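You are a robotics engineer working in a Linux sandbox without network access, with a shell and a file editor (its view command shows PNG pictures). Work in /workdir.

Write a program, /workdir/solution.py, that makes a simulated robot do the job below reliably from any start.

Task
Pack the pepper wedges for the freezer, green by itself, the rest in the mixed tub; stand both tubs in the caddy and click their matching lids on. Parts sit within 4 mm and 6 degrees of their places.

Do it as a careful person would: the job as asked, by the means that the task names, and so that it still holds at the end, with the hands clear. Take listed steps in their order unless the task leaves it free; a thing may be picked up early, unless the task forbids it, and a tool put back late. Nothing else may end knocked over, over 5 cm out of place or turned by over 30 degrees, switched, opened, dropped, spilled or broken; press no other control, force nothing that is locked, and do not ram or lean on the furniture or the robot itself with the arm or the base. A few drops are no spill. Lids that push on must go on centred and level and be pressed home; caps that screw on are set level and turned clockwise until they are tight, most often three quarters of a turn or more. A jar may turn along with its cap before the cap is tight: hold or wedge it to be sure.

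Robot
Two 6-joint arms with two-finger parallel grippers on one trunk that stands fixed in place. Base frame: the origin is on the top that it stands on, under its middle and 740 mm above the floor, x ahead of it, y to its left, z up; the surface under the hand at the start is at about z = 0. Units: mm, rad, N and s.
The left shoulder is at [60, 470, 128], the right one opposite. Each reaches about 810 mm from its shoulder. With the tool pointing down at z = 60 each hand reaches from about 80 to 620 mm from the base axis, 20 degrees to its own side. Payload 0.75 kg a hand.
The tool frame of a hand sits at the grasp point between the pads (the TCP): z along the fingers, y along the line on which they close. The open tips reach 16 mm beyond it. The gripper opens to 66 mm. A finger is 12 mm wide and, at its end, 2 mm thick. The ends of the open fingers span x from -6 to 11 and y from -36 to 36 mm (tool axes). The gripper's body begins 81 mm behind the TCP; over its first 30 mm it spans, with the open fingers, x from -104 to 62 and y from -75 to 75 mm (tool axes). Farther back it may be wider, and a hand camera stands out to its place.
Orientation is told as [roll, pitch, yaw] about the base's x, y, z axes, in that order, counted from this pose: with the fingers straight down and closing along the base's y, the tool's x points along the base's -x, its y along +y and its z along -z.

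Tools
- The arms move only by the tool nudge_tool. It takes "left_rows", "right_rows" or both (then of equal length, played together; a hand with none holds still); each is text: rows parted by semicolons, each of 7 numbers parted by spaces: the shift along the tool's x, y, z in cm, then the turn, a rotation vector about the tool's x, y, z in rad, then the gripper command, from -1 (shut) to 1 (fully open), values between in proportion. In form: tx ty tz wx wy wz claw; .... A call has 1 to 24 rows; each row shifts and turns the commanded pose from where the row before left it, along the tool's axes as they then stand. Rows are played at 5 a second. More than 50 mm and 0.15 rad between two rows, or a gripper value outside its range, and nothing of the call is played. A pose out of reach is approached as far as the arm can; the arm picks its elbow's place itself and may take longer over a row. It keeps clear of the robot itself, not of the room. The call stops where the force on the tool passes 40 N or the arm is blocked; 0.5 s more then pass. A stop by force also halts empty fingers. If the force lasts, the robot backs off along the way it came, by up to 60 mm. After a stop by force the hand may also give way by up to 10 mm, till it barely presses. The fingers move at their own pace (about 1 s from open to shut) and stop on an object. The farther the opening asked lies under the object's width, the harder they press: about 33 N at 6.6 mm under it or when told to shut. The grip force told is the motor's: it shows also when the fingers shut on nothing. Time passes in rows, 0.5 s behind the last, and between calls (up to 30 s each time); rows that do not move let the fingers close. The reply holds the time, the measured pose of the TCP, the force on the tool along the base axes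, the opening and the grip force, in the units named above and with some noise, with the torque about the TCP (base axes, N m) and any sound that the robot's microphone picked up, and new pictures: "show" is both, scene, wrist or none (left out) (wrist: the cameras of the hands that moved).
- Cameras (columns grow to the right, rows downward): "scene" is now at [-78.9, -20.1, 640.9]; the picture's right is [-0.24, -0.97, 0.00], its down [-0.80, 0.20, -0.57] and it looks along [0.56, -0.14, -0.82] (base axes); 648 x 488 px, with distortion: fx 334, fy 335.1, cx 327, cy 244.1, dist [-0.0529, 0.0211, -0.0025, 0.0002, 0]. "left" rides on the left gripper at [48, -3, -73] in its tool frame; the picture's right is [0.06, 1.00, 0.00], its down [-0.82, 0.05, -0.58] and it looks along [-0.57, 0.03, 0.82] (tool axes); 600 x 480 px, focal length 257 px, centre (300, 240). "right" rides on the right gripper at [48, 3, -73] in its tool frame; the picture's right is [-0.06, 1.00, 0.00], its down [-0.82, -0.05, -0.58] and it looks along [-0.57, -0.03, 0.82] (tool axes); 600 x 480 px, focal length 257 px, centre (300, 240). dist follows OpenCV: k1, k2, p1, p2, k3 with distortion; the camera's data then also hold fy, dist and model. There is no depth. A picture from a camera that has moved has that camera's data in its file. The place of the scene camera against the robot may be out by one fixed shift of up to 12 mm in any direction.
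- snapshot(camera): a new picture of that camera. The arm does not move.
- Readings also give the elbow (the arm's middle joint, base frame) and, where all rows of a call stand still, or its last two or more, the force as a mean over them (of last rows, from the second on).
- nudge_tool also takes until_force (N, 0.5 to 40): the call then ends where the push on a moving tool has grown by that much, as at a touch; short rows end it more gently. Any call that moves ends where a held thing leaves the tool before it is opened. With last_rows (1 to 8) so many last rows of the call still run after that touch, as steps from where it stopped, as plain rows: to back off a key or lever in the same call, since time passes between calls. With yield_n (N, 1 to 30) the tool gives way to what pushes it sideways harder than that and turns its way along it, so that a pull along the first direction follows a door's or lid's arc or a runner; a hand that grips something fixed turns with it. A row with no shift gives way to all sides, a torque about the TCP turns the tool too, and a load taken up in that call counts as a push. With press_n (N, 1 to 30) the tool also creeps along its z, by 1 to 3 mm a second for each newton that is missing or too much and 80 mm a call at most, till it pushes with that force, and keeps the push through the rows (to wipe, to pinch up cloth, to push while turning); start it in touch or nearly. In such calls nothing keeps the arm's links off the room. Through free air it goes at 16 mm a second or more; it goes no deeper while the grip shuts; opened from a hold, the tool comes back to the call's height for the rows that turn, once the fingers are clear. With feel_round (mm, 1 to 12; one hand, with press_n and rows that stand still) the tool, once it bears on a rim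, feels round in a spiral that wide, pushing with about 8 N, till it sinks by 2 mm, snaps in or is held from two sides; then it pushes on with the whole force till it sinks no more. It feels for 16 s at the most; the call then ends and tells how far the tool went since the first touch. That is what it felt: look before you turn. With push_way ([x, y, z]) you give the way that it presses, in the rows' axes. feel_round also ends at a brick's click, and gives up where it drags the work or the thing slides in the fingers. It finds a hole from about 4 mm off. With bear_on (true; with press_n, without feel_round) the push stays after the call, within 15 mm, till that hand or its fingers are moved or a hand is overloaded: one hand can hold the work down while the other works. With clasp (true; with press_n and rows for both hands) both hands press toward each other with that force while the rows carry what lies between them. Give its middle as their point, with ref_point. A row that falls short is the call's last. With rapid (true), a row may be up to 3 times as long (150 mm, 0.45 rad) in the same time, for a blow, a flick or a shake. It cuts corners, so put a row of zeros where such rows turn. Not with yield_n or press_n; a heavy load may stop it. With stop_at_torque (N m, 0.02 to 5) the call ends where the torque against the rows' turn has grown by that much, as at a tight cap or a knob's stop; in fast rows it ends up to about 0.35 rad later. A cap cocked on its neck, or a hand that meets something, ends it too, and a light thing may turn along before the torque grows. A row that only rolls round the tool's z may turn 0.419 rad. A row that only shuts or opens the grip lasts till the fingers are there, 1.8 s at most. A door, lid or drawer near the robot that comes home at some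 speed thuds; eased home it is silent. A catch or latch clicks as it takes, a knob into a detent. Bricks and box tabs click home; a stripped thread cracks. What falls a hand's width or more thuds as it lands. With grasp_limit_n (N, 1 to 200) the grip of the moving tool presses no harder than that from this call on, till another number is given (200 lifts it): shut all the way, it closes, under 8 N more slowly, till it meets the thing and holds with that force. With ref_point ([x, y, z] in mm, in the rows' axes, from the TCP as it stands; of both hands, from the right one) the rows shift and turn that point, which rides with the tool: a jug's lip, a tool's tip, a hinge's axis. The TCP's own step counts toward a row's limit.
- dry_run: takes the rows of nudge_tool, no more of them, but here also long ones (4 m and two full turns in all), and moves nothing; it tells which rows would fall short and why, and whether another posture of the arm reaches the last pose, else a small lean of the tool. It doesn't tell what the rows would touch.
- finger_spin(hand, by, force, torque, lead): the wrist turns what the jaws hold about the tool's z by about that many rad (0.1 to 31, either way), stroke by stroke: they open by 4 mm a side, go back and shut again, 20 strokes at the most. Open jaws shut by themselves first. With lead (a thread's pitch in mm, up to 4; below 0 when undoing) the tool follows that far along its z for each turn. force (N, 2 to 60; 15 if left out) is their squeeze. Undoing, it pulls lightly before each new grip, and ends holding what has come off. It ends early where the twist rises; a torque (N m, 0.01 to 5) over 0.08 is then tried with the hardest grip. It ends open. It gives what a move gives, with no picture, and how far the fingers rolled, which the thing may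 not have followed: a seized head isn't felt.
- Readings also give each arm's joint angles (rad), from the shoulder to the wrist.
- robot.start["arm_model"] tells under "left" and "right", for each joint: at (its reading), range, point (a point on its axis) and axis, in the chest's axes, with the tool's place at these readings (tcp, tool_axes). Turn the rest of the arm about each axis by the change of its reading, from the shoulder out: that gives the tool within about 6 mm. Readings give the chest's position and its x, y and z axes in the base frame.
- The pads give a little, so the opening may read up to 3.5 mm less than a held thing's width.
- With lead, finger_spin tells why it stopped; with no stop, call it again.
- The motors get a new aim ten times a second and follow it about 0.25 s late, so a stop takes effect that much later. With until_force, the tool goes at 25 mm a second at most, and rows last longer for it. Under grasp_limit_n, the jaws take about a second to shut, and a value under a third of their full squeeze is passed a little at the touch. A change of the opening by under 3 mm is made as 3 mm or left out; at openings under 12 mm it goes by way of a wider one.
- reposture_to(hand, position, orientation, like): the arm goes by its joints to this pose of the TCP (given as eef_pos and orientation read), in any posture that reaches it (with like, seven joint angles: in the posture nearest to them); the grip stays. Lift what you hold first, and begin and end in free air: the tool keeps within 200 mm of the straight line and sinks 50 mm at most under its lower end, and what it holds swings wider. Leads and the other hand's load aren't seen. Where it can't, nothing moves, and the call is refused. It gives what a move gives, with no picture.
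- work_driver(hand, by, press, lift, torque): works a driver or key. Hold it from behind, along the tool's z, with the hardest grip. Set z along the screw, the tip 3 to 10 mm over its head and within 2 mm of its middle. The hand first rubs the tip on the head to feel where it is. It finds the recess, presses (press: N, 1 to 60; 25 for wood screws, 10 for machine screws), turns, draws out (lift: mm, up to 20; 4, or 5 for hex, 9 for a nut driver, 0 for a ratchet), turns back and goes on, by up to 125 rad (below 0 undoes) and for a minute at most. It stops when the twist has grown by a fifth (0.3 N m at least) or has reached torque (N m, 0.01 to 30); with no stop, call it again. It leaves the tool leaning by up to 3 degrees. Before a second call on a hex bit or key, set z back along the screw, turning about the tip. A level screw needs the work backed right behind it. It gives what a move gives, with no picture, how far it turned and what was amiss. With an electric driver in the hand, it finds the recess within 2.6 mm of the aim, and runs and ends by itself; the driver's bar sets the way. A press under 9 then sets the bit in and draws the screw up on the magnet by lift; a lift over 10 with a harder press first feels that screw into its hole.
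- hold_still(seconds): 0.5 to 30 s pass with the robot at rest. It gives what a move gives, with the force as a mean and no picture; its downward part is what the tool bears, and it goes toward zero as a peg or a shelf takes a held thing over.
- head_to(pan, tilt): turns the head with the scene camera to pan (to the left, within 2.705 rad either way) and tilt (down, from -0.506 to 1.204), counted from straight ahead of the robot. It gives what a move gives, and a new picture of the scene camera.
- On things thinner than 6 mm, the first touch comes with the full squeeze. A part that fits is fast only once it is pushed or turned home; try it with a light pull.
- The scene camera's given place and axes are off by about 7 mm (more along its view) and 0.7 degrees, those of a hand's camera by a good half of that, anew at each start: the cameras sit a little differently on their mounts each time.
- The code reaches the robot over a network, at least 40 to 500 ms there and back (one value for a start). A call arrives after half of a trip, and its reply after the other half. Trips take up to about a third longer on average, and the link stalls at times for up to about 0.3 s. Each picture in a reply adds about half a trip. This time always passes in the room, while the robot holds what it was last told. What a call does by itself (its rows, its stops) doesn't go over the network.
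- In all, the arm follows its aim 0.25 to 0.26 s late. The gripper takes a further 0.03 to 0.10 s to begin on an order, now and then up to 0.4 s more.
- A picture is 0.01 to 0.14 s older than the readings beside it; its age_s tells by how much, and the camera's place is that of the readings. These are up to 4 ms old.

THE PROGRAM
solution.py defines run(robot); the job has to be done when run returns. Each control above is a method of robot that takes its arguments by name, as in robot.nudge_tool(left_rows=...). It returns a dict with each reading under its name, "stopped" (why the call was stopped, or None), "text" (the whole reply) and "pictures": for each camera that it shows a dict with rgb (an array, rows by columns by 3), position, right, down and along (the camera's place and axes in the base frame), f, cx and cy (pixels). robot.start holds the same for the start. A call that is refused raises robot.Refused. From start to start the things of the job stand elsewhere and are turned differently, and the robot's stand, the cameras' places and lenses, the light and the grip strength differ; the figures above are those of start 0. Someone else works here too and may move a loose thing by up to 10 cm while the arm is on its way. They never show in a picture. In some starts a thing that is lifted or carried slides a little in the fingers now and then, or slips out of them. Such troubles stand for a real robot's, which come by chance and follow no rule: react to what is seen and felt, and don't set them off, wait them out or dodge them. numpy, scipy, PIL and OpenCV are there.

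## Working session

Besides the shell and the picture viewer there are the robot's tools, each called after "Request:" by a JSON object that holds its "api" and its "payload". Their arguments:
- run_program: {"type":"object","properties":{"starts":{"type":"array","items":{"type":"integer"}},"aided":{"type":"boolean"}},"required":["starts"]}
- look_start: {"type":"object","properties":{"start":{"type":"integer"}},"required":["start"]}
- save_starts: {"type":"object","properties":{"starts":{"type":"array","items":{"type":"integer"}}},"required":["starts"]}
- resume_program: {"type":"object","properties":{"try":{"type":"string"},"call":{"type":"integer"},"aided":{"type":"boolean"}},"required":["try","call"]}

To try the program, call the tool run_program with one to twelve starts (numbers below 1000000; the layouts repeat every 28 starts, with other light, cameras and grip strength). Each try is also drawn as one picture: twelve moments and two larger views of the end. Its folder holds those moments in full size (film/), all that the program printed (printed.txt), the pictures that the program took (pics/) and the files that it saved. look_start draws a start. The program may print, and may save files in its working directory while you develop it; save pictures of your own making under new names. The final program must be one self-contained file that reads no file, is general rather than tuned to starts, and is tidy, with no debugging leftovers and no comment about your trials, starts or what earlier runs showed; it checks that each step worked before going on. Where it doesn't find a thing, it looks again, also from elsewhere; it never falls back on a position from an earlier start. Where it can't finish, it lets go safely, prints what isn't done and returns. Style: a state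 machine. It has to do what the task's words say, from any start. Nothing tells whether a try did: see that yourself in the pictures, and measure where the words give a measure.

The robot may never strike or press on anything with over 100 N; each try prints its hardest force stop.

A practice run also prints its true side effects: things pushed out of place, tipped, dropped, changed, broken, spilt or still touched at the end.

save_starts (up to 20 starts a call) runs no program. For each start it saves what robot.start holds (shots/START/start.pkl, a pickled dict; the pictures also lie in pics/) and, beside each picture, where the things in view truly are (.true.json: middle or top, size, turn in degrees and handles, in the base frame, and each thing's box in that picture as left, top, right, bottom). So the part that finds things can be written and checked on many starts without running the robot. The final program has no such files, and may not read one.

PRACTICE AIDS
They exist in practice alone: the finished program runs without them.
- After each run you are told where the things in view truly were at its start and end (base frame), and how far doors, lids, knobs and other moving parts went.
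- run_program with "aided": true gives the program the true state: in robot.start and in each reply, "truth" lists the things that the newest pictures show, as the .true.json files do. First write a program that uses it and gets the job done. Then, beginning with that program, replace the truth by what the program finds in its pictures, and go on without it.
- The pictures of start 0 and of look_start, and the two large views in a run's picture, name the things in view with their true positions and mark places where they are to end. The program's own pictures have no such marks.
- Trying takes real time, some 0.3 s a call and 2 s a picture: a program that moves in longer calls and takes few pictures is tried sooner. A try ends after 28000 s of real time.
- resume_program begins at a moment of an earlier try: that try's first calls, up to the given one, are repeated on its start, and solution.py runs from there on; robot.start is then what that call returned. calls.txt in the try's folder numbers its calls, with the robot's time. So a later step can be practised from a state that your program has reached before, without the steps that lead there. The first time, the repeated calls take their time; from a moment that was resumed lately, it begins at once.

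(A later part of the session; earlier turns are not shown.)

```bash
cd /workdir; cat src/70_job.py
```

```text
# ----------------------------------------------------------------------------- the job

WEDGES_EACH = 3         # by the leaflet
HEAD_PANS, HEAD_TILT = (-0.2, -0.65, 0.3), 0.95
SOFT_GRIP, FIRM_GRIP = 6, 200
MOST_SETBACKS, MOST_SEARCHES, MOST_TRIES = 8, 3, 5


def camera_error(view, places, pixels):
    """The shift and turn of a camera under which known places fall on their pixels."""
    given = view.camera

    def error(change):
        return Pose(12 * change[:3], turn(0.014 * change[3:]))

    def misses(change):
        view.camera = given * error(change)
        return np.r_[(view.project(places) - pixels).ravel() / 2, change / 1.5]

    change = least_squares(misses, np.zeros(6), loss="soft_l1").x
    view.camera = given
    return error(change)


class Load:
    """What a hand holds: the thing, its pose in the hand's axes, and the width at which it was gripped."""

    def __init__(self, thing, held, width):
        self.thing, self.held, self.width = thing, held, width
        self.is_wedge = isinstance(thing, Wedge)

    @property
    def points(self):
        return self.held.of(WEDGE_SKIN if self.is_wedge else self.thing.hull)


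class Job:
    """The state machine. Each state is a method that does one step, checks it and gives the next state."""

    def __init__(self, robot):
        self.link = Link(robot)
        self.left, self.right = Arm(self.link, "left"), Arm(self.link, "right")
        self.table = Table([self.left.shoulder, self.right.shoulder])
        self.arm, self.load, self.wedge, self.colour = self.right, None, None, GREEN
        self.packed = {colour: 0 for colour in COLOURS}
        self.tries = []     # where the taking of a wedge has been tried in vain, and along which line
        self.scene_error, self.landmarks = None, {}
        self.lid_hand, self.lid_pitch = None, 0.0
        self.surveyed, self.searches, self.setbacks = False, 0, 0

    def run(self):
        state = self.survey
        while state:
            try:
                state = state()
            except (Setback, self.link.robot.Refused) as trouble:
                print(f"Setback: {trouble}")
                self.setbacks += 1
                state = (self.recover if self.setbacks <= MOST_SETBACKS else
                         self.withdraw if self.setbacks <= MOST_SETBACKS + 3 else self.report)

    # ------------------------------------------------------------------------- moving and looking

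    @property
    def points(self):
        """Points round the working hand and its load."""
        opening = max(self.arm.opening, (self.arm.claw + 1) * FULL_OPENING / 2)
        return np.vstack([hand_points(opening)] + ([self.load.points] if self.load else []))

    @property
    def carried(self):
        return [self.load.thing] if self.load else []

    def travel(self, goal):
        hazards = self.table.hazards(self.load.thing) if self.load and self.load.is_wedge else ()
        self.arm.follow(self.table.route(self.arm, goal, self.points, self.carried, hazards), 30 if self.load else 45)

    def park(self):
        home = Pose([280, np.sign(self.arm.shoulder[1]) * 490, 260], hand_axes(0))
        if self.arm.miss(home) > 30:
            self.travel(home)

    def use(self, arm):
        """Makes an arm the working one, the other being out of its way."""
        self.arm = self.left if arm is self.right else self.right
        self.park()
        self.arm = arm

    def look(self):
        view = self.arm.look()
        self.table.hide_leaflets(view)
        if self.load and self.load.is_wedge:
            view.hide(view.tool.of(self.load.points), 14)
        return view

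    def look_from_above(self, place, height, aside=0.0):
        self.travel(viewpoint(self.arm, self.table, place, height, self.points, self.carried, aside))
        return self.look()

    def sight(self, view, thing):
        """Notes a thing's pose from a hand's picture. Tells whether it shows, and close enough to be exact."""
        fit = thing.find(view)
        if not fit:
            return False
        if apart(fit.pose.p, view.tool.p) > 85:
            thing.note(view, fit)
            return False
        if thing.askew:
            floor = float(self.table.floor(fit.pose.p))
            thing.move_to(fit.pose)
            if fit.pose.lean < 0.07 and abs(fit.pose.p[2] - floor) < 6:
                thing.put(standing(fit.pose.of(thing.middle * UP), floor, fit.pose.yaw))
        else:
            thing.move_to((fit.pose if thing.z else self.arm.level(view, fit)).upright(thing.middle))
        return True

    def inspect(self, thing, height):
        """Goes above a thing, following it if it has been moved, and gives the picture that shows it."""
        higher = 0
        for _ in range(4):
            place = thing.pose.p
            view = self.look_from_above(place, height + higher + 45 * thing.askew, higher / 30)
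            if self.sight(view, thing):
                return view
            higher = 0 if apart(place, thing.pose.p) > 10 else higher + 40
        raise self.miss_of(thing)

    def miss_of(self, thing):
        if thing.base:
            thing.lose(thing.pose)
        return Setback(f"the {thing.name} is not where it was")

    def approach(self, update, plan, standoff):
        """Takes the open hand to the grasp that plan() gives, once it still holds after
        update(view) has had a picture from just before it. Gives that grasp."""
        for looks in range(5):
            grasp = plan()
            if looks and self.arm.miss(grasp * Pose([0, 0, -standoff])) < 12:
                self.arm.follow([grasp * Pose([0, 0, -standoff / 2])], 20)
                self.arm.settle(grasp * Pose([0, 0, -standoff / 2]), 2.8)
                self.arm.land(grasp)
                return grasp
            self.travel(grasp * Pose([0, 0, -standoff]))
            update(self.look())
        raise Setback("the grasp keeps shifting")

    def take(self, thing, grasp, least, most):
        """Lifts a thing clear, if the fingers have shut on it at a likely width."""
        self.surveyed = False
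        if not least < self.arm.opening < most:
            raise Setback(f"the fingers have shut at {self.arm.opening:.0f} mm")
        hand = Pose(vec(grasp.p[:2], self.arm.pose.p[2]), grasp.R)
        self.load = Load(thing, hand.inv() * thing.pose, self.arm.opening)
        self.arm.rise(30, 12)
        self.check_load()

    def check_load(self):
        if self.arm.opening < self.load.width / 3:
            raise Setback("the load has slipped out")

    def refit_load(self, view):
        """Measures how the load lies in the fingers. It can slide and turn only in the plane of the pads."""
        load, view = self.load, copy.copy(view)
        view.camera = self.arm.mount
        guesses = [load.held.shifted(slid * UP) for slid in (-4, 0, 5, 10)]
        fit = best_fit(view, load.thing.shape, guesses, 0.2, (4, 1.5, 6, 0.03, 0.1, 0.01))
        if fit:
            load.held = fit.pose

    def let_go(self, spare, rise):
        """Opens a little, lest the fingertips drag what they touch, and wider as the hand draws back."""
        opening = self.arm.opening
        self.arm.grip(opening + 8)
        self.load = None
        self.arm.spread(opening + spare)
        self.arm.follow([self.arm.pose * Pose([0, 0, -rise])], 15)

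    # ------------------------------------------------------------------------- states: finding things

    def survey(self):
        """Finds everything with the head's camera, both hands out of the way."""
        table = self.table
        self.use(self.right)
        self.park()
        missing, wedges = [thing for thing in table.things if not thing.base], None
        for pan in HEAD_PANS:
            picture = self.link.call("head_to", pan=pan, tilt=HEAD_TILT)["pictures"]["scene"]
            if self.landmarks and not self.scene_error:
                self.scene_error = self.register(View(picture))
            view = View(picture)
            view.camera = view.camera * (self.scene_error or Pose([0, 0, 0]))
            found = find_leaflets(view)
            table.leaflets = found + [old for old in table.leaflets if all(apart(old.p, new.p) > 300 for new in found)]
            table.hide_leaflets(view)
            for thing in list(missing):
                fit = thing.find(view)
                if fit:
                    thing.note(view, fit)
                    missing.remove(thing)
            for lid in table.lids.values():
                if lid.base and table.caddy not in missing and not lid.fills_place(view):
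                    lid.lose(lid.pose)
            if wedges is None:
                wedges = [wedge for wedge in table.loose_wedges(view) if table.lies_on_top(view, wedge)]
            if table.leaflets and not missing:
                break
        table.wedges, self.surveyed = wedges, True
        for thing in missing:
            thing.askew = thing in table.vessels and bool(thing.pose)
        if any(not thing.pose for thing in table.things[1:]):
            return self.search if self.searches < MOST_SEARCHES else self.withdraw
        return self.choose if self.scene_error else self.measure

    def register(self, view):
        """How the head's camera is out, going by the places that the hands have measured."""
        self.table.hide_leaflets(view)
        fits = [(place, thing.find(view)) for thing, place in self.landmarks.items()]
        pairs = [(place, view.project(fit.pose.p)) for place, fit in fits if fit and apart(place, fit.pose.p) < 45]
        return camera_error(view, *map(np.array, zip(*pairs))) if pairs else Pose([0, 0, 0])

    def measure(self):
        """Looks at the large things from close by, which also shows how the arms' readings are out."""
        for thing in (self.table.board, self.table.caddy, *self.table.tubs.values()):
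            if thing.pose and thing not in self.landmarks:
                self.use(self.left if thing is self.table.board else self.right)
                self.inspect(thing, 135)
                self.landmarks[thing] = thing.pose.p
        return self.survey

    def search(self):
        """Looks for what is missing from all over the table, with the hands' cameras."""
        table, self.searches = self.table, self.searches + 1
        for arm, places in ((self.left, ((200, 280), (380, 200), (200, 60))),
                            (self.right, ((200, -80), (380, -100), (250, -300), (460, -450)))):
            self.use(arm)
            arm.spread(FULL_OPENING)
            for place in places:
                view = self.look_from_above(vec(place, 0), 160 + 30 * self.searches, 0.8 * (self.searches - 1))
                for thing in table.things:
                    fit = not thing.pose and thing.find(view)
                    if fit:
                        thing.note(view, fit)
                table.wedges += [wedge for wedge in table.loose_wedges(view) if wedge.whole and apart(wedge.p, view.tool.p) < 220
                                 and table.lies_on_top(view, wedge) and all(apart(wedge.p, other.p) > 35 for other in table.wedges)]
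        return self.choose if self.scene_error else self.survey

    def failed_at(self, place):
        return [line for there, line in self.tries if apart(there, place) < 25]

    def choose(self):
        """Picks the next step: the wedges first, then the tubs, then the lids."""
        table = self.table
        wedges = [wedge for wedge in table.wedges if not table.lids[wedge.colour].base and len(self.failed_at(wedge.p)) < MOST_TRIES]
        if wedges:
            direct = [wedge for wedge in wedges if lean_needed(self.right, wedge.p) < max(0.07, lean_needed(self.left, wedge.p) + 0.03)]
            far = [wedge for wedge in wedges if wedge not in direct]
            relay = far and (not direct or self.arm is self.left and self.relay_spot() is not None)
            self.wedge = max(far if relay else direct,
                             key=lambda wedge: table.room(wedge.p * [1, 1, 0], [wedge]) - 40 * len(self.failed_at(wedge.p)))
            self.use(self.left if relay else self.right)
            return self.pick_wedge
        if not self.surveyed:
            return self.survey
        if min(self.packed.values()) < WEDGES_EACH and self.searches < 2 and not table.caddy.riders:
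            return self.search
        self.use(self.right)
        for self.colour in COLOURS:
            if not table.tubs[self.colour].base:
                return self.pick_tub
        for self.colour in COLOURS:
            if not table.lids[self.colour].base:
                return self.sight_lid
        return self.withdraw

    # ------------------------------------------------------------------------- states: wedges

    def pick_wedge(self):
        arm, table = self.arm, self.table
        failed, line = self.failed_at(self.wedge.p), np.zeros(3)
        self.tries.append((self.wedge.p, line))

        def plan():
            grasp, opening = wedge_grasp(arm, table, self.wedge, failed)
            line[:] = grasp.R[:, 1]
            arm.spread(opening)
            return grasp

        arm.spread(46)
        self.recognise(self.look_from_above(self.wedge.p, 105, 0.8 * len(failed)))
        grasp = self.approach(self.recognise, plan, 42)
        table.wedges.remove(self.wedge)
        width = np.ptp(self.wedge.pose.of(WEDGE_SKIN) @ arm.pose.R[:, 1])
        for _ in range(2):
            if arm.grip(0, SOFT_GRIP) < width + 4:
                break
            arm.rise(2)     # the tips may drag on the floor
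        self.take(self.wedge, grasp, 3.5, 39)
        self.tries.pop()
        return self.drop_wedge if arm is self.right else self.relay_wedge

    def recognise(self, view):
        """Finds the wanted wedge, those round it and the slab that it lies on or near in a hand's picture."""
        table, wanted = self.table, self.wedge
        slab = table.caddy if table.caddy.holds(wanted.p, 25) else table.board
        fit = slab.find(view)
        if fit and fit.shown > 0.3 and fit.errors[:3].max() < 2:
            slab.move_to(standing(self.arm.level(view, fit).p, 0, fit.pose.yaw))
        seen = [wedge for wedge in table.loose_wedges(view) if wedge.whole and apart(wedge.p, wanted.p) < 130]
        table.wedges.remove(wanted)
        for wedge in seen:
            wedge.fit(table.floor(wedge.p + 9 * circle(8)[0]).mean())
        seen = [wedge for wedge in seen if wedge.misfit < 2.5]
        table.wedges = [old for old in table.wedges if all(apart(old.p, new.p) > 22 for new in seen)] + seen
        self.wedge = min(seen, key=lambda wedge: apart(wedge.p, wanted.p) + 10 * (wedge.colour != wanted.colour), default=None)
        if not self.wedge or apart(self.wedge.p, wanted.p) > 35:
            raise Setback("a wedge is not where it was")

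    def relay_spot(self):
        """A free place that both arms reach, on the board if there is one, or None."""
        spots = self.table.free_spots(34, self.carried)
        costs = sum(np.maximum(apart(spots, arm.shoulder) - 540, 0) / scale for arm, scale in ((self.right, 10), (self.left, 15)))
        costs = costs + np.maximum(205 - spots[:, 0], 0) / 12 + (spots[:, 2] == 0) + apart(spots, vec(250, 0)) / 100
        return spots[np.argmin(costs)] if len(spots) and costs.min() < 8 else None

    def lay_wedge(self, pose):
        """Lays the wedge on the floor under a pose of the hand."""
        goal = over_floor(self.table, pose, np.vstack([self.load.points, tip_points(self.load.width) + 3 * UP]), 1.5)
        self.travel(goal.shifted(25 * UP))
        self.arm.land(goal)
        self.check_load()
        self.load.thing.p = goal.of(self.load.held.p)
        self.table.wedges.append(self.load.thing)
        self.let_go(14, 35)

    def relay_wedge(self):
        """Lays the wedge down where the right hand can take it, turned to suit that hand."""
        spot = self.relay_spot()
        if spot is None:
            raise Setback("there is no free place to hand a wedge over")
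        poses = [self.arm.within_reach(Pose(spot + 20 * UP, hand_axes(self.right.outward(spot) + yaw))) for yaw in (0, np.pi)]
        self.lay_wedge(min(poses, key=self.arm.strain))
        return self.choose

    def drop_wedge(self):
        arm, colour = self.arm, self.load.thing.colour
        tub = self.table.tubs[colour]
        before = tub.contents(self.inspect(tub, 125))
        goal = release_in_tub(arm, self.table, tub, before, self.load.width + 8)
        arm.settle(goal * Pose([0, 0, -38]), 3.5)
        arm.follow([goal], 14)
        self.check_load()
        self.let_go(8, 125 - goal.p[2])
        view = self.look()
        self.sight(view, tub)
        if len(tub.contents(view)) < len(before) + 8:
            raise Setback(f"the wedge does not show in the {tub.name}")
        self.packed[colour] += 1
        return self.choose

    # ------------------------------------------------------------------------- states: tubs

    def in_well(self, tub):
        return not tub.askew and apart(self.table.caddy.wells, tub.pose.p).min() < 9 and abs(tub.pose.p[2] - WELL_FLOOR) < 7

    def pick_tub(self):
        arm, table, tub = self.arm, self.table, self.table.tubs[self.colour]

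        def update(view):
            if not self.sight(view, tub):
                raise self.miss_of(tub)

        def plan():
            return easiest(arm, [(cost + 2.0 * (apart(inside, hand.of([PAD, 0, TIP])) < 18).any(), hand)
                                 for cost, hand in turned_options(arm, table, tub, tub.pose, hold)])

        arm.spread(40)
        self.inspect(table.caddy, 135)
        inside = tub.contents(self.inspect(tub, 125))
        if self.in_well(tub):
            tub.put(standing(tub.pose.p, WELL_FLOOR), table.caddy)
            return self.choose
        ends = tub.pose, standing(table.caddy.well(self.colour), WELL_FLOOR)
        holds = [(8 * pitch ** 2, tub_hold(flip, pitch)) for flip in (-1, 1) for pitch in PITCHES]
        hold = cheapest([(cost + sum(cheapest(turned_options(arm, table, tub, end, hold))[0] for end in ends), hold)
                         for cost, hold in holds])[1]
        arm.spread(28)
        grasp = self.approach(update, plan, 45)
        arm.grip(0, FIRM_GRIP)
        self.take(tub, grasp, 0.7, 6)
        return self.set_tub

    def carry_to(self, place):
        """The pose of the hand in which its load stands at a place."""
        load = self.load
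        return easiest(self.arm, turned_options(self.arm, self.table, load.thing,
                                                standing(place, place[2], (self.arm.pose * load.held).yaw), load.held.inv()))

    def set_tub(self):
        arm, caddy, tub = self.arm, self.table.caddy, self.load.thing
        for looks in range(5):
            goal = self.carry_to(caddy.well(tub.colour))
            if looks and arm.miss(goal.shifted(34 * UP)) < 10:
                break
            self.travel(goal.shifted(34 * UP))
            view = self.look()
            self.refit_load(view)
            fit = caddy.refit(view, 0.2, (8, 8, 2, 0.012, 0.012, 0.05))
            if not fit:
                raise self.miss_of(caddy)
            caddy.move_to(fit.pose.upright(RING_HEIGHT / 2))
        arm.settle(goal.shifted(25 * UP), 1.8, 12)
        arm.follow([goal.shifted(4 * UP)], 8)
        arm.press(3, 1.4)
        self.check_load()
        if arm.pose.p[2] - goal.p[2] > 8:
            raise Setback(f"the {tub.name} does not sink into its well")
        tub.put(standing(caddy.well(tub.colour), WELL_FLOOR), caddy)
        self.let_go(18, 40)
        arm.spread(40)
        self.inspect(tub, 125)
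        if not self.in_well(tub):
            raise self.miss_of(tub)
        return self.choose

    # ------------------------------------------------------------------------- states: lids

    def sight_lid(self):
        """Finds the lid's handle, and a pitch of the hand that suits both taking it and pressing it on.
        A lid that lies askew or in an awkward place is moved first."""
        arm, table, lid = self.arm, self.table, self.table.lids[self.colour]
        arm.spread(40)
        was_askew = lid.askew
        lid.align(self.inspect(lid, 95))
        if was_askew and not lid.askew:
            return self.choose
        taking = [(8 * pitch ** 2 + cheapest(lid_grasps(arm, table, lid, pitch))[0], pitch) for pitch in PITCHES]
        cost, self.lid_pitch = cheapest([(cost + cheapest(lid_seats(arm, table, table.tubs[self.colour], pitch))[0], pitch)
                                         for cost, pitch in taking])
        if lid.askew or not lid.moved and (cost > cheapest(taking)[0] + 9 or cheapest(taking)[0] > 9):
            self.lid_pitch, self.lid_hand, lid.moved = cheapest(taking)[1], None, True
            return self.pick_lid
        return self.sight_tub

    def sight_tub(self):
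        """Measures the tub from the pose in which the hand will come back with the lid."""
        arm, tub = self.arm, self.table.tubs[self.colour]
        arm.spread(50)
        for looks in range(5):
            hover = easiest(arm, lid_seats(arm, self.table, tub, self.lid_pitch)).shifted(28 * UP)
            if looks and arm.miss(hover) < 10:
                self.lid_hand = arm.pose
                return self.pick_lid
            self.travel(hover)
            if not self.sight(self.look(), tub):
                self.inspect(tub, 150)
        raise self.miss_of(tub)

    def pick_lid(self):
        arm, lid = self.arm, self.table.lids[self.colour]
        planned_at = lid.pose.p

        def update(view):
            if not self.sight(view, lid) or apart(lid.pose.p, planned_at) > 30:
                raise self.miss_of(lid)
            lid.align(view)

        def plan():
            return arm.within_reach(easiest(arm, lid_grasps(arm, self.table, lid, self.lid_pitch)), 0)

        arm.spread(34)
        grasp = self.approach(update, plan, 44)
        arm.grip(0, FIRM_GRIP)
        self.take(lid, grasp, 8, 16)
        return self.press_lid if self.lid_hand else self.put_down

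    def press_lid(self):
        """Lowers the lid onto the tub and presses it home. If it rides on the rim, it is tried a little to each side."""
        arm, lid = self.arm, self.load.thing
        tub = self.table.tubs[lid.colour]
        self.travel(self.lid_hand)
        for shift in [0 * UP, *(2.5 * circle(6)[0][[0, 3, 1, 4, 2, 5]])]:
            self.refit_load(self.look())
            seat = standing(tub.pose.p + shift, tub.pose.p[2] + LID_SEAT, (self.lid_hand * self.load.held).yaw)
            goal, self.link.clicked = seat * self.load.held.inv(), False
            arm.lower(goal.shifted(9 * UP))
            arm.follow([goal.shifted(2 * UP)], 5)
            self.check_load()
            for force, seconds, lowest, highest in ((5, 1, -4, 8), (15, 2, -4, 4), (28, 2, -4, 3)):
                if not self.link.clicked and lowest < arm.pose.p[2] - goal.p[2] < highest:
                    arm.press(force, seconds)
            sunk = goal.p[2] - arm.pose.p[2]
            arm.relax()
            if self.link.clicked:
                lid.put(seat, tub)
                self.let_go(14, 40)
                return self.check_lid
            arm.follow([goal.shifted(25 * UP)], 12)
            if sunk > 4:
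                raise Setback(f"the {tub.name} is not under its lid")
        raise Setback(f"the {lid.name} does not click on")

    def check_lid(self):
        lid = self.table.lids[self.colour]
        self.arm.spread(40)
        self.arm.follow([self.lid_hand.shifted(30 * UP)])
        fit = best_fit(self.look(), lid.shape, [lid.pose], lid.least, ANY_TILT)
        if not fit or abs(fit.pose.p[2] - lid.pose.p[2]) > 7 or fit.pose.lean > 0.1:
            raise self.miss_of(lid)
        return self.choose

    # ------------------------------------------------------------------------- states: trouble, and the end

    def recover(self):
        """Puts down what the hand still holds and gets it clear."""
        arm, load, self.surveyed = self.arm, self.load, False
        if load and arm.grip(0) > load.width / 3:
            return self.put_down
        if load and not load.is_wedge:
            load.thing.lose(arm.pose * load.held)
        self.load = None
        if arm.pose.p[2] < 95:
            self.let_go(10, 95 - arm.pose.p[2])
        return self.survey

    def put_down(self):
        arm, table, load = self.arm, self.table, self.load
        spots = table.free_spots(34 if load.is_wedge else 70, self.carried)
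        if not len(spots):
            raise Setback("there is no free place to put a thing down")
        reach = apart(spots, arm.shoulder)
        awkward = np.abs(reach - np.clip(reach, 230, 500)) + np.maximum(200 - spots[:, 0], 0) + 5 * spots[:, 2]
        spot = spots[np.argmin(apart(spots, arm.pose.p) + 3 * awkward)]
        if load.is_wedge:
            self.lay_wedge(viewpoint(arm, table, spot, 20, self.points, self.carried))
        else:
            self.travel(self.carry_to(spot).shifted(35 * UP))
            self.refit_load(self.look())
            goal = self.carry_to(spot)
            arm.follow([goal.shifted(20 * UP), goal.shifted(4 * UP)], 10)
            arm.press(3, 1.4)
            load.thing.put(standing(spot, spot[2], (goal * load.held).yaw))
            self.let_go(14, 45)
        return self.survey

    def withdraw(self):
        """Lowers what is still held till it touches, lets go, and takes both hands away."""
        if self.load:
            self.arm.press(3, 5)
            self.let_go(14, 45)
        self.use(self.right)
        self.park()
        return self.report

    def report(self):
        table = self.table
        undone = [f"{len(table.wedges)} wedges lie loose"] * bool(table.wedges)
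        undone += [f"only {count} wedges were seen into the {colour} tub" for colour, count in self.packed.items() if count < WEDGES_EACH]
        undone += [f"the {tub.name} is not in the caddy" for tub in table.tubs.values() if not tub.base]
        undone += [f"the {lid.name} is not on" for lid in table.lids.values() if not lid.base]
        print("Not done: " + "; ".join(undone) if undone else "Done: both tubs are packed, in the caddy and shut.")


def run(robot):
    Job(robot).run()
```

```bash
cd /workdir; cat src/00_head.py src/20_arm.py src/50_table.py
```

```text
"""Packs pepper wedges into two tubs by colour, stands the tubs in their caddy and clicks the lids on."""
import copy

import cv2
import numpy as np
from numpy.linalg import norm
from scipy.optimize import least_squares
from scipy.spatial.transform import Rotation


# ----------------------------------------------------------------------------- arms

DOWN = np.diag([-1.0, 1.0, -1.0])
TIP = 16.0          # from the TCP to the fingertips
PAD = 3.0           # the pads' middle along the tool's x
FULL_OPENING = 66.0
WRIST = 200.0       # from the TCP back to the wrist
SPAN = 585.0        # from the shoulder to the wrist, with the elbow still a little bent
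NEAREST = 140.0     # from the base joint's axis to the wrist
MOST_LEAN = 0.85
INWARD_LIMIT = 1.31     # how far the base joint turns toward the trunk
# By how much friction makes each joint trail and its load makes it sag: rad, and rad for each mm of reach.
DEAD_BAND, DEAD_BAND_RISE = vec(3.5, 8.0, 8.5, 3.5, 5.0, 4.5) / 1e3, vec(0, 28, 0, 0, 0, 0) / 1e6
SAG_RISE = vec(0, -45, 0, 0, 0, 0) / 1e6


class Setback(Exception):
    """A step did not work."""


def hand_axes(yaw, lean=(0, 0, 0)):
    """Fingers down and leaned by a rotation vector; then turned till the hand's camera looks along yaw."""
    return about_z(yaw) @ turn(lean) @ DOWN


def yaw_and_lean(axes):
    lean = swing(-UP, axes[:, 2])
    yaw = bearing((lean.T @ axes @ DOWN)[:, 0])
    return yaw, about_z(-yaw) @ turn_of(lean)


def finger_edges(opening, side):
    """A finger's two tip corners, and the ways from them along its outer and inner edge."""
    y = side * (opening / 2 + 0.2)
    return vec(8.2, y, TIP), vec(-2.1, y, TIP), vec(0.19, side * 0.47, -1), vec(-0.345, side * 0.09, -1)


def finger_marks(opening):
    rows, end, flank = [], np.linspace(0.2, 0.8, 6)[:, None], np.linspace(3, 22, 10)[:, None]
    for side in (-1, 1):
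        a, b, outer, inner = finger_edges(opening, side)
        rows += [marks(a + (b - a) * end, b - a, [0, -side, 0], LIGHT, 0.6),
                 marks(a + outer * flank, outer, [1, 0, 0.5], LIGHT, 0.6),
                 marks(b + inner * flank, inner, [0, -side, 0], LIGHT, 0.6)]
    return np.vstack(rows)


class Link:
    """The robot and its latest readings."""

    def __init__(self, robot):
        self.robot, self.now, self.clicked = robot, robot.start, False

    def call(self, name, **arguments):
        reply = getattr(self.robot, name)(**arguments)
        if "left_eef_pos" in reply:
            self.now = reply
        self.clicked |= any(word in str(reply.get("heard")) for word in ("snap", "click"))
        return reply


class Arm:
    """One arm with its gripper and camera. Its poses are corrected for the tilt and the height by
    which the readings are seen to be out, and its moves lead each joint by that joint's dead band."""

    def __init__(self, link, side):
        self.link, self.side = link, side
        start, self.used = link.now, [0, 1, 3, 4, 5, 6]
        model, chest = start["arm_model"][side], vec(start["chest position"])
        self.zero = vec(model["at"])[self.used]
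        self.points = np.array(model["point"])[self.used] + chest
        self.axes = unit(np.array(model["axis"])[self.used])
        self.rest = Pose(model["tcp"] + chest, turn(turn_of(np.array(model["tool_axes"]).T)))
        self.shoulder = self.points[1]
        self.slack, self.claw, self.sightings = np.zeros(6), 1.0, []
        self.given_mount = self.read_pose.inv() * View(start["pictures"][side]).camera
        self.mount, self.mount_merit = self.given_mount, 0.0
        self.calibrate(start["pictures"][side])

    def reading(self, name):
        return self.link.now[f"{self.side}_{name}"]

    @property
    def read_pose(self):
        return Pose(self.reading("eef_pos"), Rotation.from_euler("xyz", self.reading("orientation")).as_matrix() @ DOWN)

    @property
    def pose(self):
        return self.corrected(self.read_pose)

    @property
    def opening(self):
        return self.reading("gripper_width")

    def corrected(self, pose, way=1):
        """The true pose for one that is read; with way -1 the other way round."""
        if not self.sightings:
            return pose
        table = np.array(self.sightings)
        weights = table[:, 2] / (apart(table, pose.p) ** 2 + 80 ** 2) ** 2
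        *tilt, rise = way * weights @ table[:, 3:] / weights.sum()
        return Pose(pose.p + rise * UP, turn(about_z(self.outward(pose.p)) @ tilt) @ pose.R)

    def forward(self, joints):
        """The tool's pose at these joint angles, and its Jacobian."""
        chain, axes, points = Pose([0, 0, 0]), [], []
        for axis, point, angle in zip(self.axes, self.points, joints - self.zero):
            axes.append(chain.R @ axis)
            points.append(chain.of(point))
            spin = turn(axis * angle)
            chain = chain * Pose(point - spin @ point, spin)
        pose = chain * self.rest
        return pose, np.vstack([np.cross(axes, pose.p - np.array(points)).T, np.array(axes).T])

    def inverse(self, goal, joints):
        for _ in range(30):
            pose, jacobian = self.forward(joints)
            miss = vec(goal.p - pose.p, turn_of(goal.R @ pose.R.T))
            if np.abs(miss).max() < 1e-4:
                break
            step = np.linalg.lstsq(jacobian, miss, rcond=None)[0]
            joints = joints + step / max(1, np.abs(step).max() / 0.2)
        return joints

    def joints(self):
        return self.inverse(self.read_pose, vec(self.reading("joint angles"))[self.used])

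    def outward(self, p):
        return bearing(p - self.shoulder)

    def twist(self, pose):
        """About how far the last joint is from the middle of its range."""
        return wrap(yaw_and_lean(pose.R)[0] - self.outward(pose.p - WRIST * pose.R[:, 2]))

    def overtwisted(self, pose):
        """Close to the arm's own base the hand has less room to turn."""
        return abs(self.twist(pose)) > (1.7 if apart(pose.of([0, 0, -WRIST]), self.shoulder) < 240 else 2.8)

    def excess(self, pose, margin=0.0):
        """The level shift by which the wrist lies outside the room that it can get to, less a margin."""
        wrist = self.corrected(pose, -1).of([0, 0, -WRIST]) - self.shoulder
        inward = -np.sign(self.shoulder[1])
        fence = heading(inward * (INWARD_LIMIT + np.pi / 2))
        allowed = (wrist - max(wrist @ fence + margin / 3, 0) * fence) * [1, 1, 0]
        farthest = np.sqrt(max((SPAN - margin) ** 2 - wrist[2] ** 2, 0))
        return wrist * [1, 1, 0] - unit(allowed) * np.clip(norm(allowed), NEAREST, farthest)

    def within_reach(self, pose, margin=20.0):
        """The pose, leaned about its TCP as far as the arm needs to get there."""
        for _ in range(12):
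            excess = self.excess(pose, margin)
            if norm(excess) < 0.05 or pose.lean > 0.9:
                break
            pose = Pose(pose.p, swing(pose.R[:, 2], WRIST * pose.R[:, 2] + excess) @ pose.R)
        return pose

    def strain(self, pose):
        """A cost for how awkward a pose is for the arm."""
        return 0.12 * self.twist(pose) ** 2 + 50 * self.overtwisted(pose) + (norm(self.excess(pose, 20)) / 9) ** 2

    def detour(self, pose):
        """A cost for turning the hand from where it is to a pose."""
        return min(abs(self.twist(pose) - self.twist(self.pose)) + norm(yaw_and_lean(pose.R)[1] - yaw_and_lean(self.pose.R)[1]), 0.3) / 0.5

    def between(self, begin, end, shares):
        """Poses at these shares of a straight line, the last joint keeping within its range."""
        (yaw, lean), (last_yaw, last_lean) = yaw_and_lean(begin.R), yaw_and_lean(end.R)
        untwist = self.twist(end) - self.twist(begin)
        sweep = wrap(last_yaw - yaw - untwist) + untwist
        return [Pose(begin.p + (end.p - begin.p) * s, hand_axes(yaw + sweep * s, lean + (last_lean - lean) * s)) for s in shares]

    def line(self, begin, end, pace):
        """One pose for each row from begin to end, setting off and arriving gently."""
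        angle = 2 * norm(turn_of(begin.R.T @ self.between(begin, end, [0.5])[0].R))
        count = int(np.ceil(max(norm(end.p - begin.p) / pace, angle / 0.12, 1)))
        shares = np.r_[0.3, np.arange(1, count), count - 0.3, count] / count if count > 1 else [1.0]
        return [self.within_reach(pose, -2) for pose in self.between(begin, end, shares)]

    def play(self, rows, **options):
        for first in range(0, len(rows), 24):
            text = "; ".join(" ".join(f"{v:.4f}" for v in vec(row, self.claw)) for row in rows[first:first + 24])
            reply = self.link.call("nudge_tool", **{f"{self.side}_rows": text}, **options)
            if reply["stopped"]:
                break
        return reply

    def lag(self, pose, slack):
        """By how much the joints trail their command at a pose. slack, from -1 to 1, is each one's place in its dead band."""
        reach = apart(pose.of([0, 0, -WRIST / 2]), self.shoulder)
        return slack * (DEAD_BAND + DEAD_BAND_RISE * reach) + SAG_RISE * reach

    def follow(self, goals, pace=40.0):
        """One pass along straight lines through the goals, at pace mm a row."""
        if goals[-1].lean > MOST_LEAN or self.within_reach(goals[-1], -2).lean > MOST_LEAN:
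            raise Setback(f"a place is out of the {self.side} hand's reach")
        joints, slack, rows, path = self.joints(), self.slack, [], [self.pose]
        for goal in goals:
            if goal is goals[-1] or norm(goal.p - path[-1].p) > 4 or norm(goal.R - path[-1].R) > 0.1:
                path += self.line(path[-1], goal, pace)
        told = self.forward(joints + self.lag(path[0], slack))[0]
        for pose in path[1:]:
            ahead = self.inverse(self.corrected(pose, -1), joints)
            slack = slack + np.minimum(np.abs(ahead - joints) / 0.003, 1) * (np.sign(ahead - joints) - slack)
            joints, step = ahead, told.inv() * self.forward(ahead + self.lag(pose, slack))[0]
            told, spin = told * step, turn_of(step.R)
            parts = int(np.ceil(max(norm(step.p) / 49, norm(spin) / 0.148, 1e-6)))
            rows += [vec(turn(-spin * k / parts) @ step.p / 10, spin) / parts for k in range(parts)]
        reply = self.play(rows + [np.zeros(6)] * (2 if len(rows) < 3 else 1))
        if reply["stopped"]:
            self.slack = np.zeros(6)
            raise Setback(f"the {self.side} hand {reply['stopped']}")
        band = self.lag(path[-1], 1) - self.lag(path[-1], 0)
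        self.slack = np.clip(slack + 0.7 * (joints - self.joints()) / band, -1.4, 1.4)

    def miss(self, goal):
        """How far the tool is from a goal, a degree counting as 1.5 mm and the way along the fingers as a third."""
        return max(norm(goal.inv().of(self.pose.p) * [1, 1, 1 / 3]), 86 * norm(turn_of(self.pose.R @ goal.R.T)))

    def settle(self, goal, within, pace=20.0):
        """Moves till the tool is this close to a goal. It does not turn back for having come a little too far."""
        for _ in range(5):
            beyond = np.clip(goal.inv().of(self.pose.p)[2], 0, 3 * within - 1)
            if self.miss(goal) > within:
                self.follow([goal * Pose([0, 0, beyond])], pace)
        if self.miss(goal) > within + 6:
            raise Setback(f"the {self.side} hand does not get to its place")

    def lower(self, goal):
        """Comes down on a goal in steps, so that no joint has to turn back, centring as it goes."""
        for height in (14, 9, 5, 2, 0, 0, 0):
            if height < 2 or self.pose.p[2] > goal.p[2] + height + 2:
                self.follow([goal.shifted(height * UP)], 8)
            if self.pose.p[2] < goal.p[2] + 3 and apart(self.pose.p, goal.p) < 0.8:
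                break

    def land(self, goal):
        """Goes the last stretch along the fingers, stopping short first so as not to overshoot."""
        for short in (4, 0):
            off = goal.inv().of(self.pose.p)
            if off[2] < -short - 1.5 or norm(off[:2]) > 2:
                self.follow([goal * Pose([0, 0, max(off[2], -short)])], 8 + short)
            if goal.inv().of(self.pose.p)[2] < -short - 6.5:
                raise Setback(f"the {self.side} hand has come down on something")

    def relax(self):
        """Takes the push off what the hand bears on."""
        self.press(1, 1)
        self.slack = np.zeros(6)

    def rise(self, by, pace=20.0):
        self.follow([self.pose.shifted(by * UP)], pace)

    def spread(self, opening):
        """Sets the opening that the fingers take during the next move."""
        self.claw = 2 * min(opening, FULL_OPENING) / FULL_OPENING - 1

    def grip(self, opening, limit=None):
        self.spread(opening)
        self.play([np.zeros(6)] * 2, **({"grasp_limit_n": limit} if limit else {}))
        return self.opening

    def press(self, force, seconds):
        """Creeps straight down till it pushes with this force."""
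        self.play([np.zeros(6)] * int(5 * seconds), press_n=force, push_way=[float(v) for v in -self.pose.R[2]])

    def calibrate(self, picture):
        """Finds from the fingers in a picture how the camera truly sits on the hand."""
        if self.mount_merit > 0.9:
            return
        view, rows = View(picture, self.given_mount), finger_marks(self.opening)
        for x, y in ((0, 0), (-5, -4), (-5, 4), (5, -4), (5, 4), (0, 7), (0, -7)):
            fit = fit_outline(view, lambda eye: rows, Pose([x, y, 0]), [4, 4, 4, 0.005, 0.005, 0.005], (12, 8, 5, 3, 2))
            if fit.merit > max(self.mount_merit, 0.6):
                self.mount, self.mount_merit = fit.pose.inv() * self.given_mount, fit.merit

    def look(self):
        """A picture of the hand's camera with the fingers masked."""
        picture = self.link.call("snapshot", camera=self.side)["pictures"][self.side]
        if self.opening > 30:
            self.calibrate(picture)
        view = View(picture)
        view.read = view.camera * self.given_mount.inv()
        self.place(view)
        known = any(apart(sighting, view.read.p) < 130 for sighting in self.sightings)
        view.slack = (20, 20, 4, 0.02, 0.02, 0.1) if known else (20, 20, 8, 0.04, 0.04, 0.1)
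        for side in (-1, 1):
            a, b, outer, inner = finger_edges(self.opening, side)
            view.hide(view.tool.of([a, b, a + 60 * outer, b + 60 * inner, b + 90 * inner, a + 60 * outer - [80, 0, 0]]), 4)
        return view

    def place(self, view):
        view.tool = self.corrected(view.read)
        view.camera = view.tool * self.mount

    def level(self, view, fit):
        """Learns from a thing that stands on the top how the readings are out here.
        Corrects the view by that, and gives the thing's pose in it."""
        from_tool = view.tool.inv() * fit.pose
        seen = view.read * from_tool
        upright = swing(seen.R[:, 2], UP)
        rise = -(view.read.p + upright @ (seen.p - view.read.p))[2]
        if abs(rise) < 14 and norm(turn_of(upright)) < 0.16:
            trust = 1 / (fit.errors[3:5] @ fit.errors[3:5] + 0.005 ** 2)
            self.sightings.append(vec(view.read.p[:2], trust, about_z(-self.outward(view.read.p)) @ turn_of(upright), rise))
            self.place(view)
        return view.tool * from_tool


# ----------------------------------------------------------------------------- the table

TRUNK_RADIUS = 65.0
ARM_FOOT = (105.0, 30.0), (72.0, 200.0)     # radius and height of its plate and of its column
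LOWEST_TRAVEL = 75


def hand_points(opening):
    """Points on the outside of a hand, in its own axes."""
    fingers = [[x + spread * k, side * (opening / 2 + 2 + 0.47 * k), TIP - k]
               for x, spread in ((8, 0.19), (-2, -0.345)) for side in (-1, 1) for k in (0, 16, 32, 50, 70)]
    body = [[x, y, z] for x in np.linspace(-104, 62, 5) for y in np.linspace(-75, 75, 5) for z in (-81, -130)]
    return np.array(fingers + body + [[70, 0, -58]], float)


def cheapest(options):
    """The option with the least cost, which each holds in its first place."""
    return min(options, key=lambda option: option[0])


def drum_gap(points, centre, radius, top, hollow=0.0):
    distance = apart(points, centre)
    side, above = np.maximum(distance - radius, hollow - distance), points[..., 2] - top
    return np.hypot(np.maximum(side, 0), np.maximum(above, 0)) + np.minimum(np.maximum(side, above), 0)


def leaflet_gap(points):
    x, y, z = np.moveaxis(points, -1, 0)
    return np.max([(LEAFLET_SLOPE * z - x) / norm(LEAFLET_RISE), np.abs(y) - LEAFLET_WIDTH / 2, z - LEAFLET_HEIGHT, x - 200], 0)


class Table:
    """Where the things on the top were last seen."""

    def __init__(self, shoulders):
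        self.posts = [(vec(0, 0), TRUNK_RADIUS, 700.0)] + [(p, radius, top) for p in shoulders for radius, top in ARM_FOOT]
        self.board, self.caddy = Board(), Caddy()
        self.tubs, self.lids = ({colour: kind(colour) for colour in COLOURS} for kind in (Tub, Lid))
        self.vessels = [*self.tubs.values(), *self.lids.values()]
        self.things = [self.board, self.caddy] + self.vessels
        self.leaflets, self.wedges = [], []

    def hide_leaflets(self, view):
        for leaflet in self.leaflets:
            face = leaflet.of(LEAFLET_FACE)
            ahead = face[unit(face - view.camera.p) @ view.camera.R[:, 2] > 0.42]
            if len(ahead) > 2:
                view.hide(ahead, 1)

    def loose_wedges(self, view):
        """The wedges in a picture that lie outside the tubs."""
        vessels = [thing for thing in self.vessels if thing.pose]
        if view.tool is None:
            for thing in vessels:
                view.hide(thing.pose.of(thing.hull), 1)
        return [wedge for wedge in find_wedges(view) if all(apart(wedge.p, thing.pose.p) > 45 for thing in vessels)
                and all(leaflet_gap(leaflet.inv().of(wedge.p)) > -10 for leaflet in self.leaflets)]

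    def lies_on_top(self, view, wedge):
        """Whether a patch has wood, the board or the caddy round it, as a printed picture has not."""
        ring = wedge.p * [1, 1, 0] + 36 * circle(24)[0]
        channels = view.sample(view.channels, view.project(ring))
        return ((channels[:, WARM] > 0.45) & (vividness(channels) < 0.3) | (self.floor(ring) > 0)).mean() > 0.3

    def floor(self, points, margin=0.0):
        """The height of the board, the caddy's plate or the top under the points."""
        height = np.zeros(np.shape(points)[:-1])
        for slab in (self.caddy, self.board):
            if slab.pose:
                height = np.where(slab.holds(points, margin), slab.height, height)
        return height

    def room(self, points, skip=()):
        """How far each point is from the nearest thing that stands up from the top."""
        drums = self.posts + [(wedge.p, 16, wedge.p[2] + 10) for wedge in self.wedges if wedge not in skip]
        drums += [(thing.pose.of([x, 0, 0]), radius, thing.pose.p[2] + top, hollow)
                  for thing in self.things if thing.pose and thing not in skip for x, radius, top, hollow in thing.drums]
        return np.min([drum_gap(points, *drum) for drum in drums] + [leaflet_gap(L.inv().of(points)) - 8 for L in self.leaflets], 0)

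    def crowding(self, points, wanted, skip=()):
        """A cost for having less room round the points than is wanted."""
        return (2.5 * max(1 - self.room(points, skip).min() / wanted, 0)) ** 2

    def free_spots(self, radius, skip=()):
        """Places with a flat floor and nothing standing within the radius."""
        grid = np.array([[x, y, 0.0] for x in range(120, 480, 10) for y in range(-480, 220, 10)])
        grid[:, 2] = self.floor(grid)
        flat = self.floor(grid, 0.7 * radius) == self.floor(grid, -0.7 * radius)
        return grid[flat & (grid[:, 2] != WELL_FLOOR) & (self.room(grid * [1, 1, 0], skip) > radius)]

    def hazards(self, wedge):
        """What a wedge had better not be carried over: centre, radius and cost."""
        return ([(tub.pose.p, TUB_RIM + 25, 400) for tub in self.tubs.values() if tub.colour != wedge.colour]
                + [(lid.pose.p, LID_RADIUS + 15, 100) for lid in self.lids.values()]
                + [(well, RING_OUTSIDE, 25) for well in self.caddy.wells])

    def route(self, arm, goal, points, skip=(), hazards=()):
        """Poses that lead up, over and down to the goal, by a short way that leaves room round
        the points of the hand and its load and passes over few hazards."""
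        begin, plans = arm.pose, []
        inward = -np.sign(arm.shoulder[1])
        stops = [arm.shoulder + r * heading(inward * angle) for r in (250, 340, 430) for angle in (0, 0.3, 0.6, 0.85, 1.1)]
        for height in range(LOWEST_TRAVEL, 200, 15):
            first, last = (pose.shifted(max(height - pose.p[2], 0) * UP) for pose in (begin, goal))
            if apart(begin.p, goal.p) < 30 and height == LOWEST_TRAVEL:
                plans.append([begin, goal])
            plans.append([first, last])
            plans += [[first] + [Pose(vec(stop[:2], height), about_z(arm.outward(stop) - arm.outward(pose.p)) @ pose.R)
                                 for pose in (begin, goal)] + [last] for stop in stops]

        def length(plan):
            corners = np.array([pose.p for pose in [begin] + plan + [goal]])
            return norm(np.diff(corners, axis=0) * [1, 1, 2], axis=1).sum() + 20 * len(plan)

        wanted = min(18, *(self.room(pose.shifted(150 * UP - pose.p * UP).of(points), skip).min() - 3 for pose in (begin, goal)))

        def risk(plan):
            path = plan[:1] + [pose for a, b in zip(plan, plan[1:]) for pose in arm.line(a, b, 25)]
            room = self.room(np.array([pose.of(points) for pose in path]), skip).min(1)
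            room -= 30 * np.array([arm.overtwisted(pose) for pose in path])
            passed = sum(cost for centre, radius, cost in hazards for pose in path if apart(pose.p, centre) < radius)
            return 150 * max(wanted - room.min(), 0) + passed

        best, least = None, np.inf
        for plan in sorted(plans, key=length):
            if length(plan) < least:
                least, best = cheapest([(least, best), (length(plan) + risk(plan), plan)])
        return best + [goal] if best[-1].p[2] > goal.p[2] else best
```

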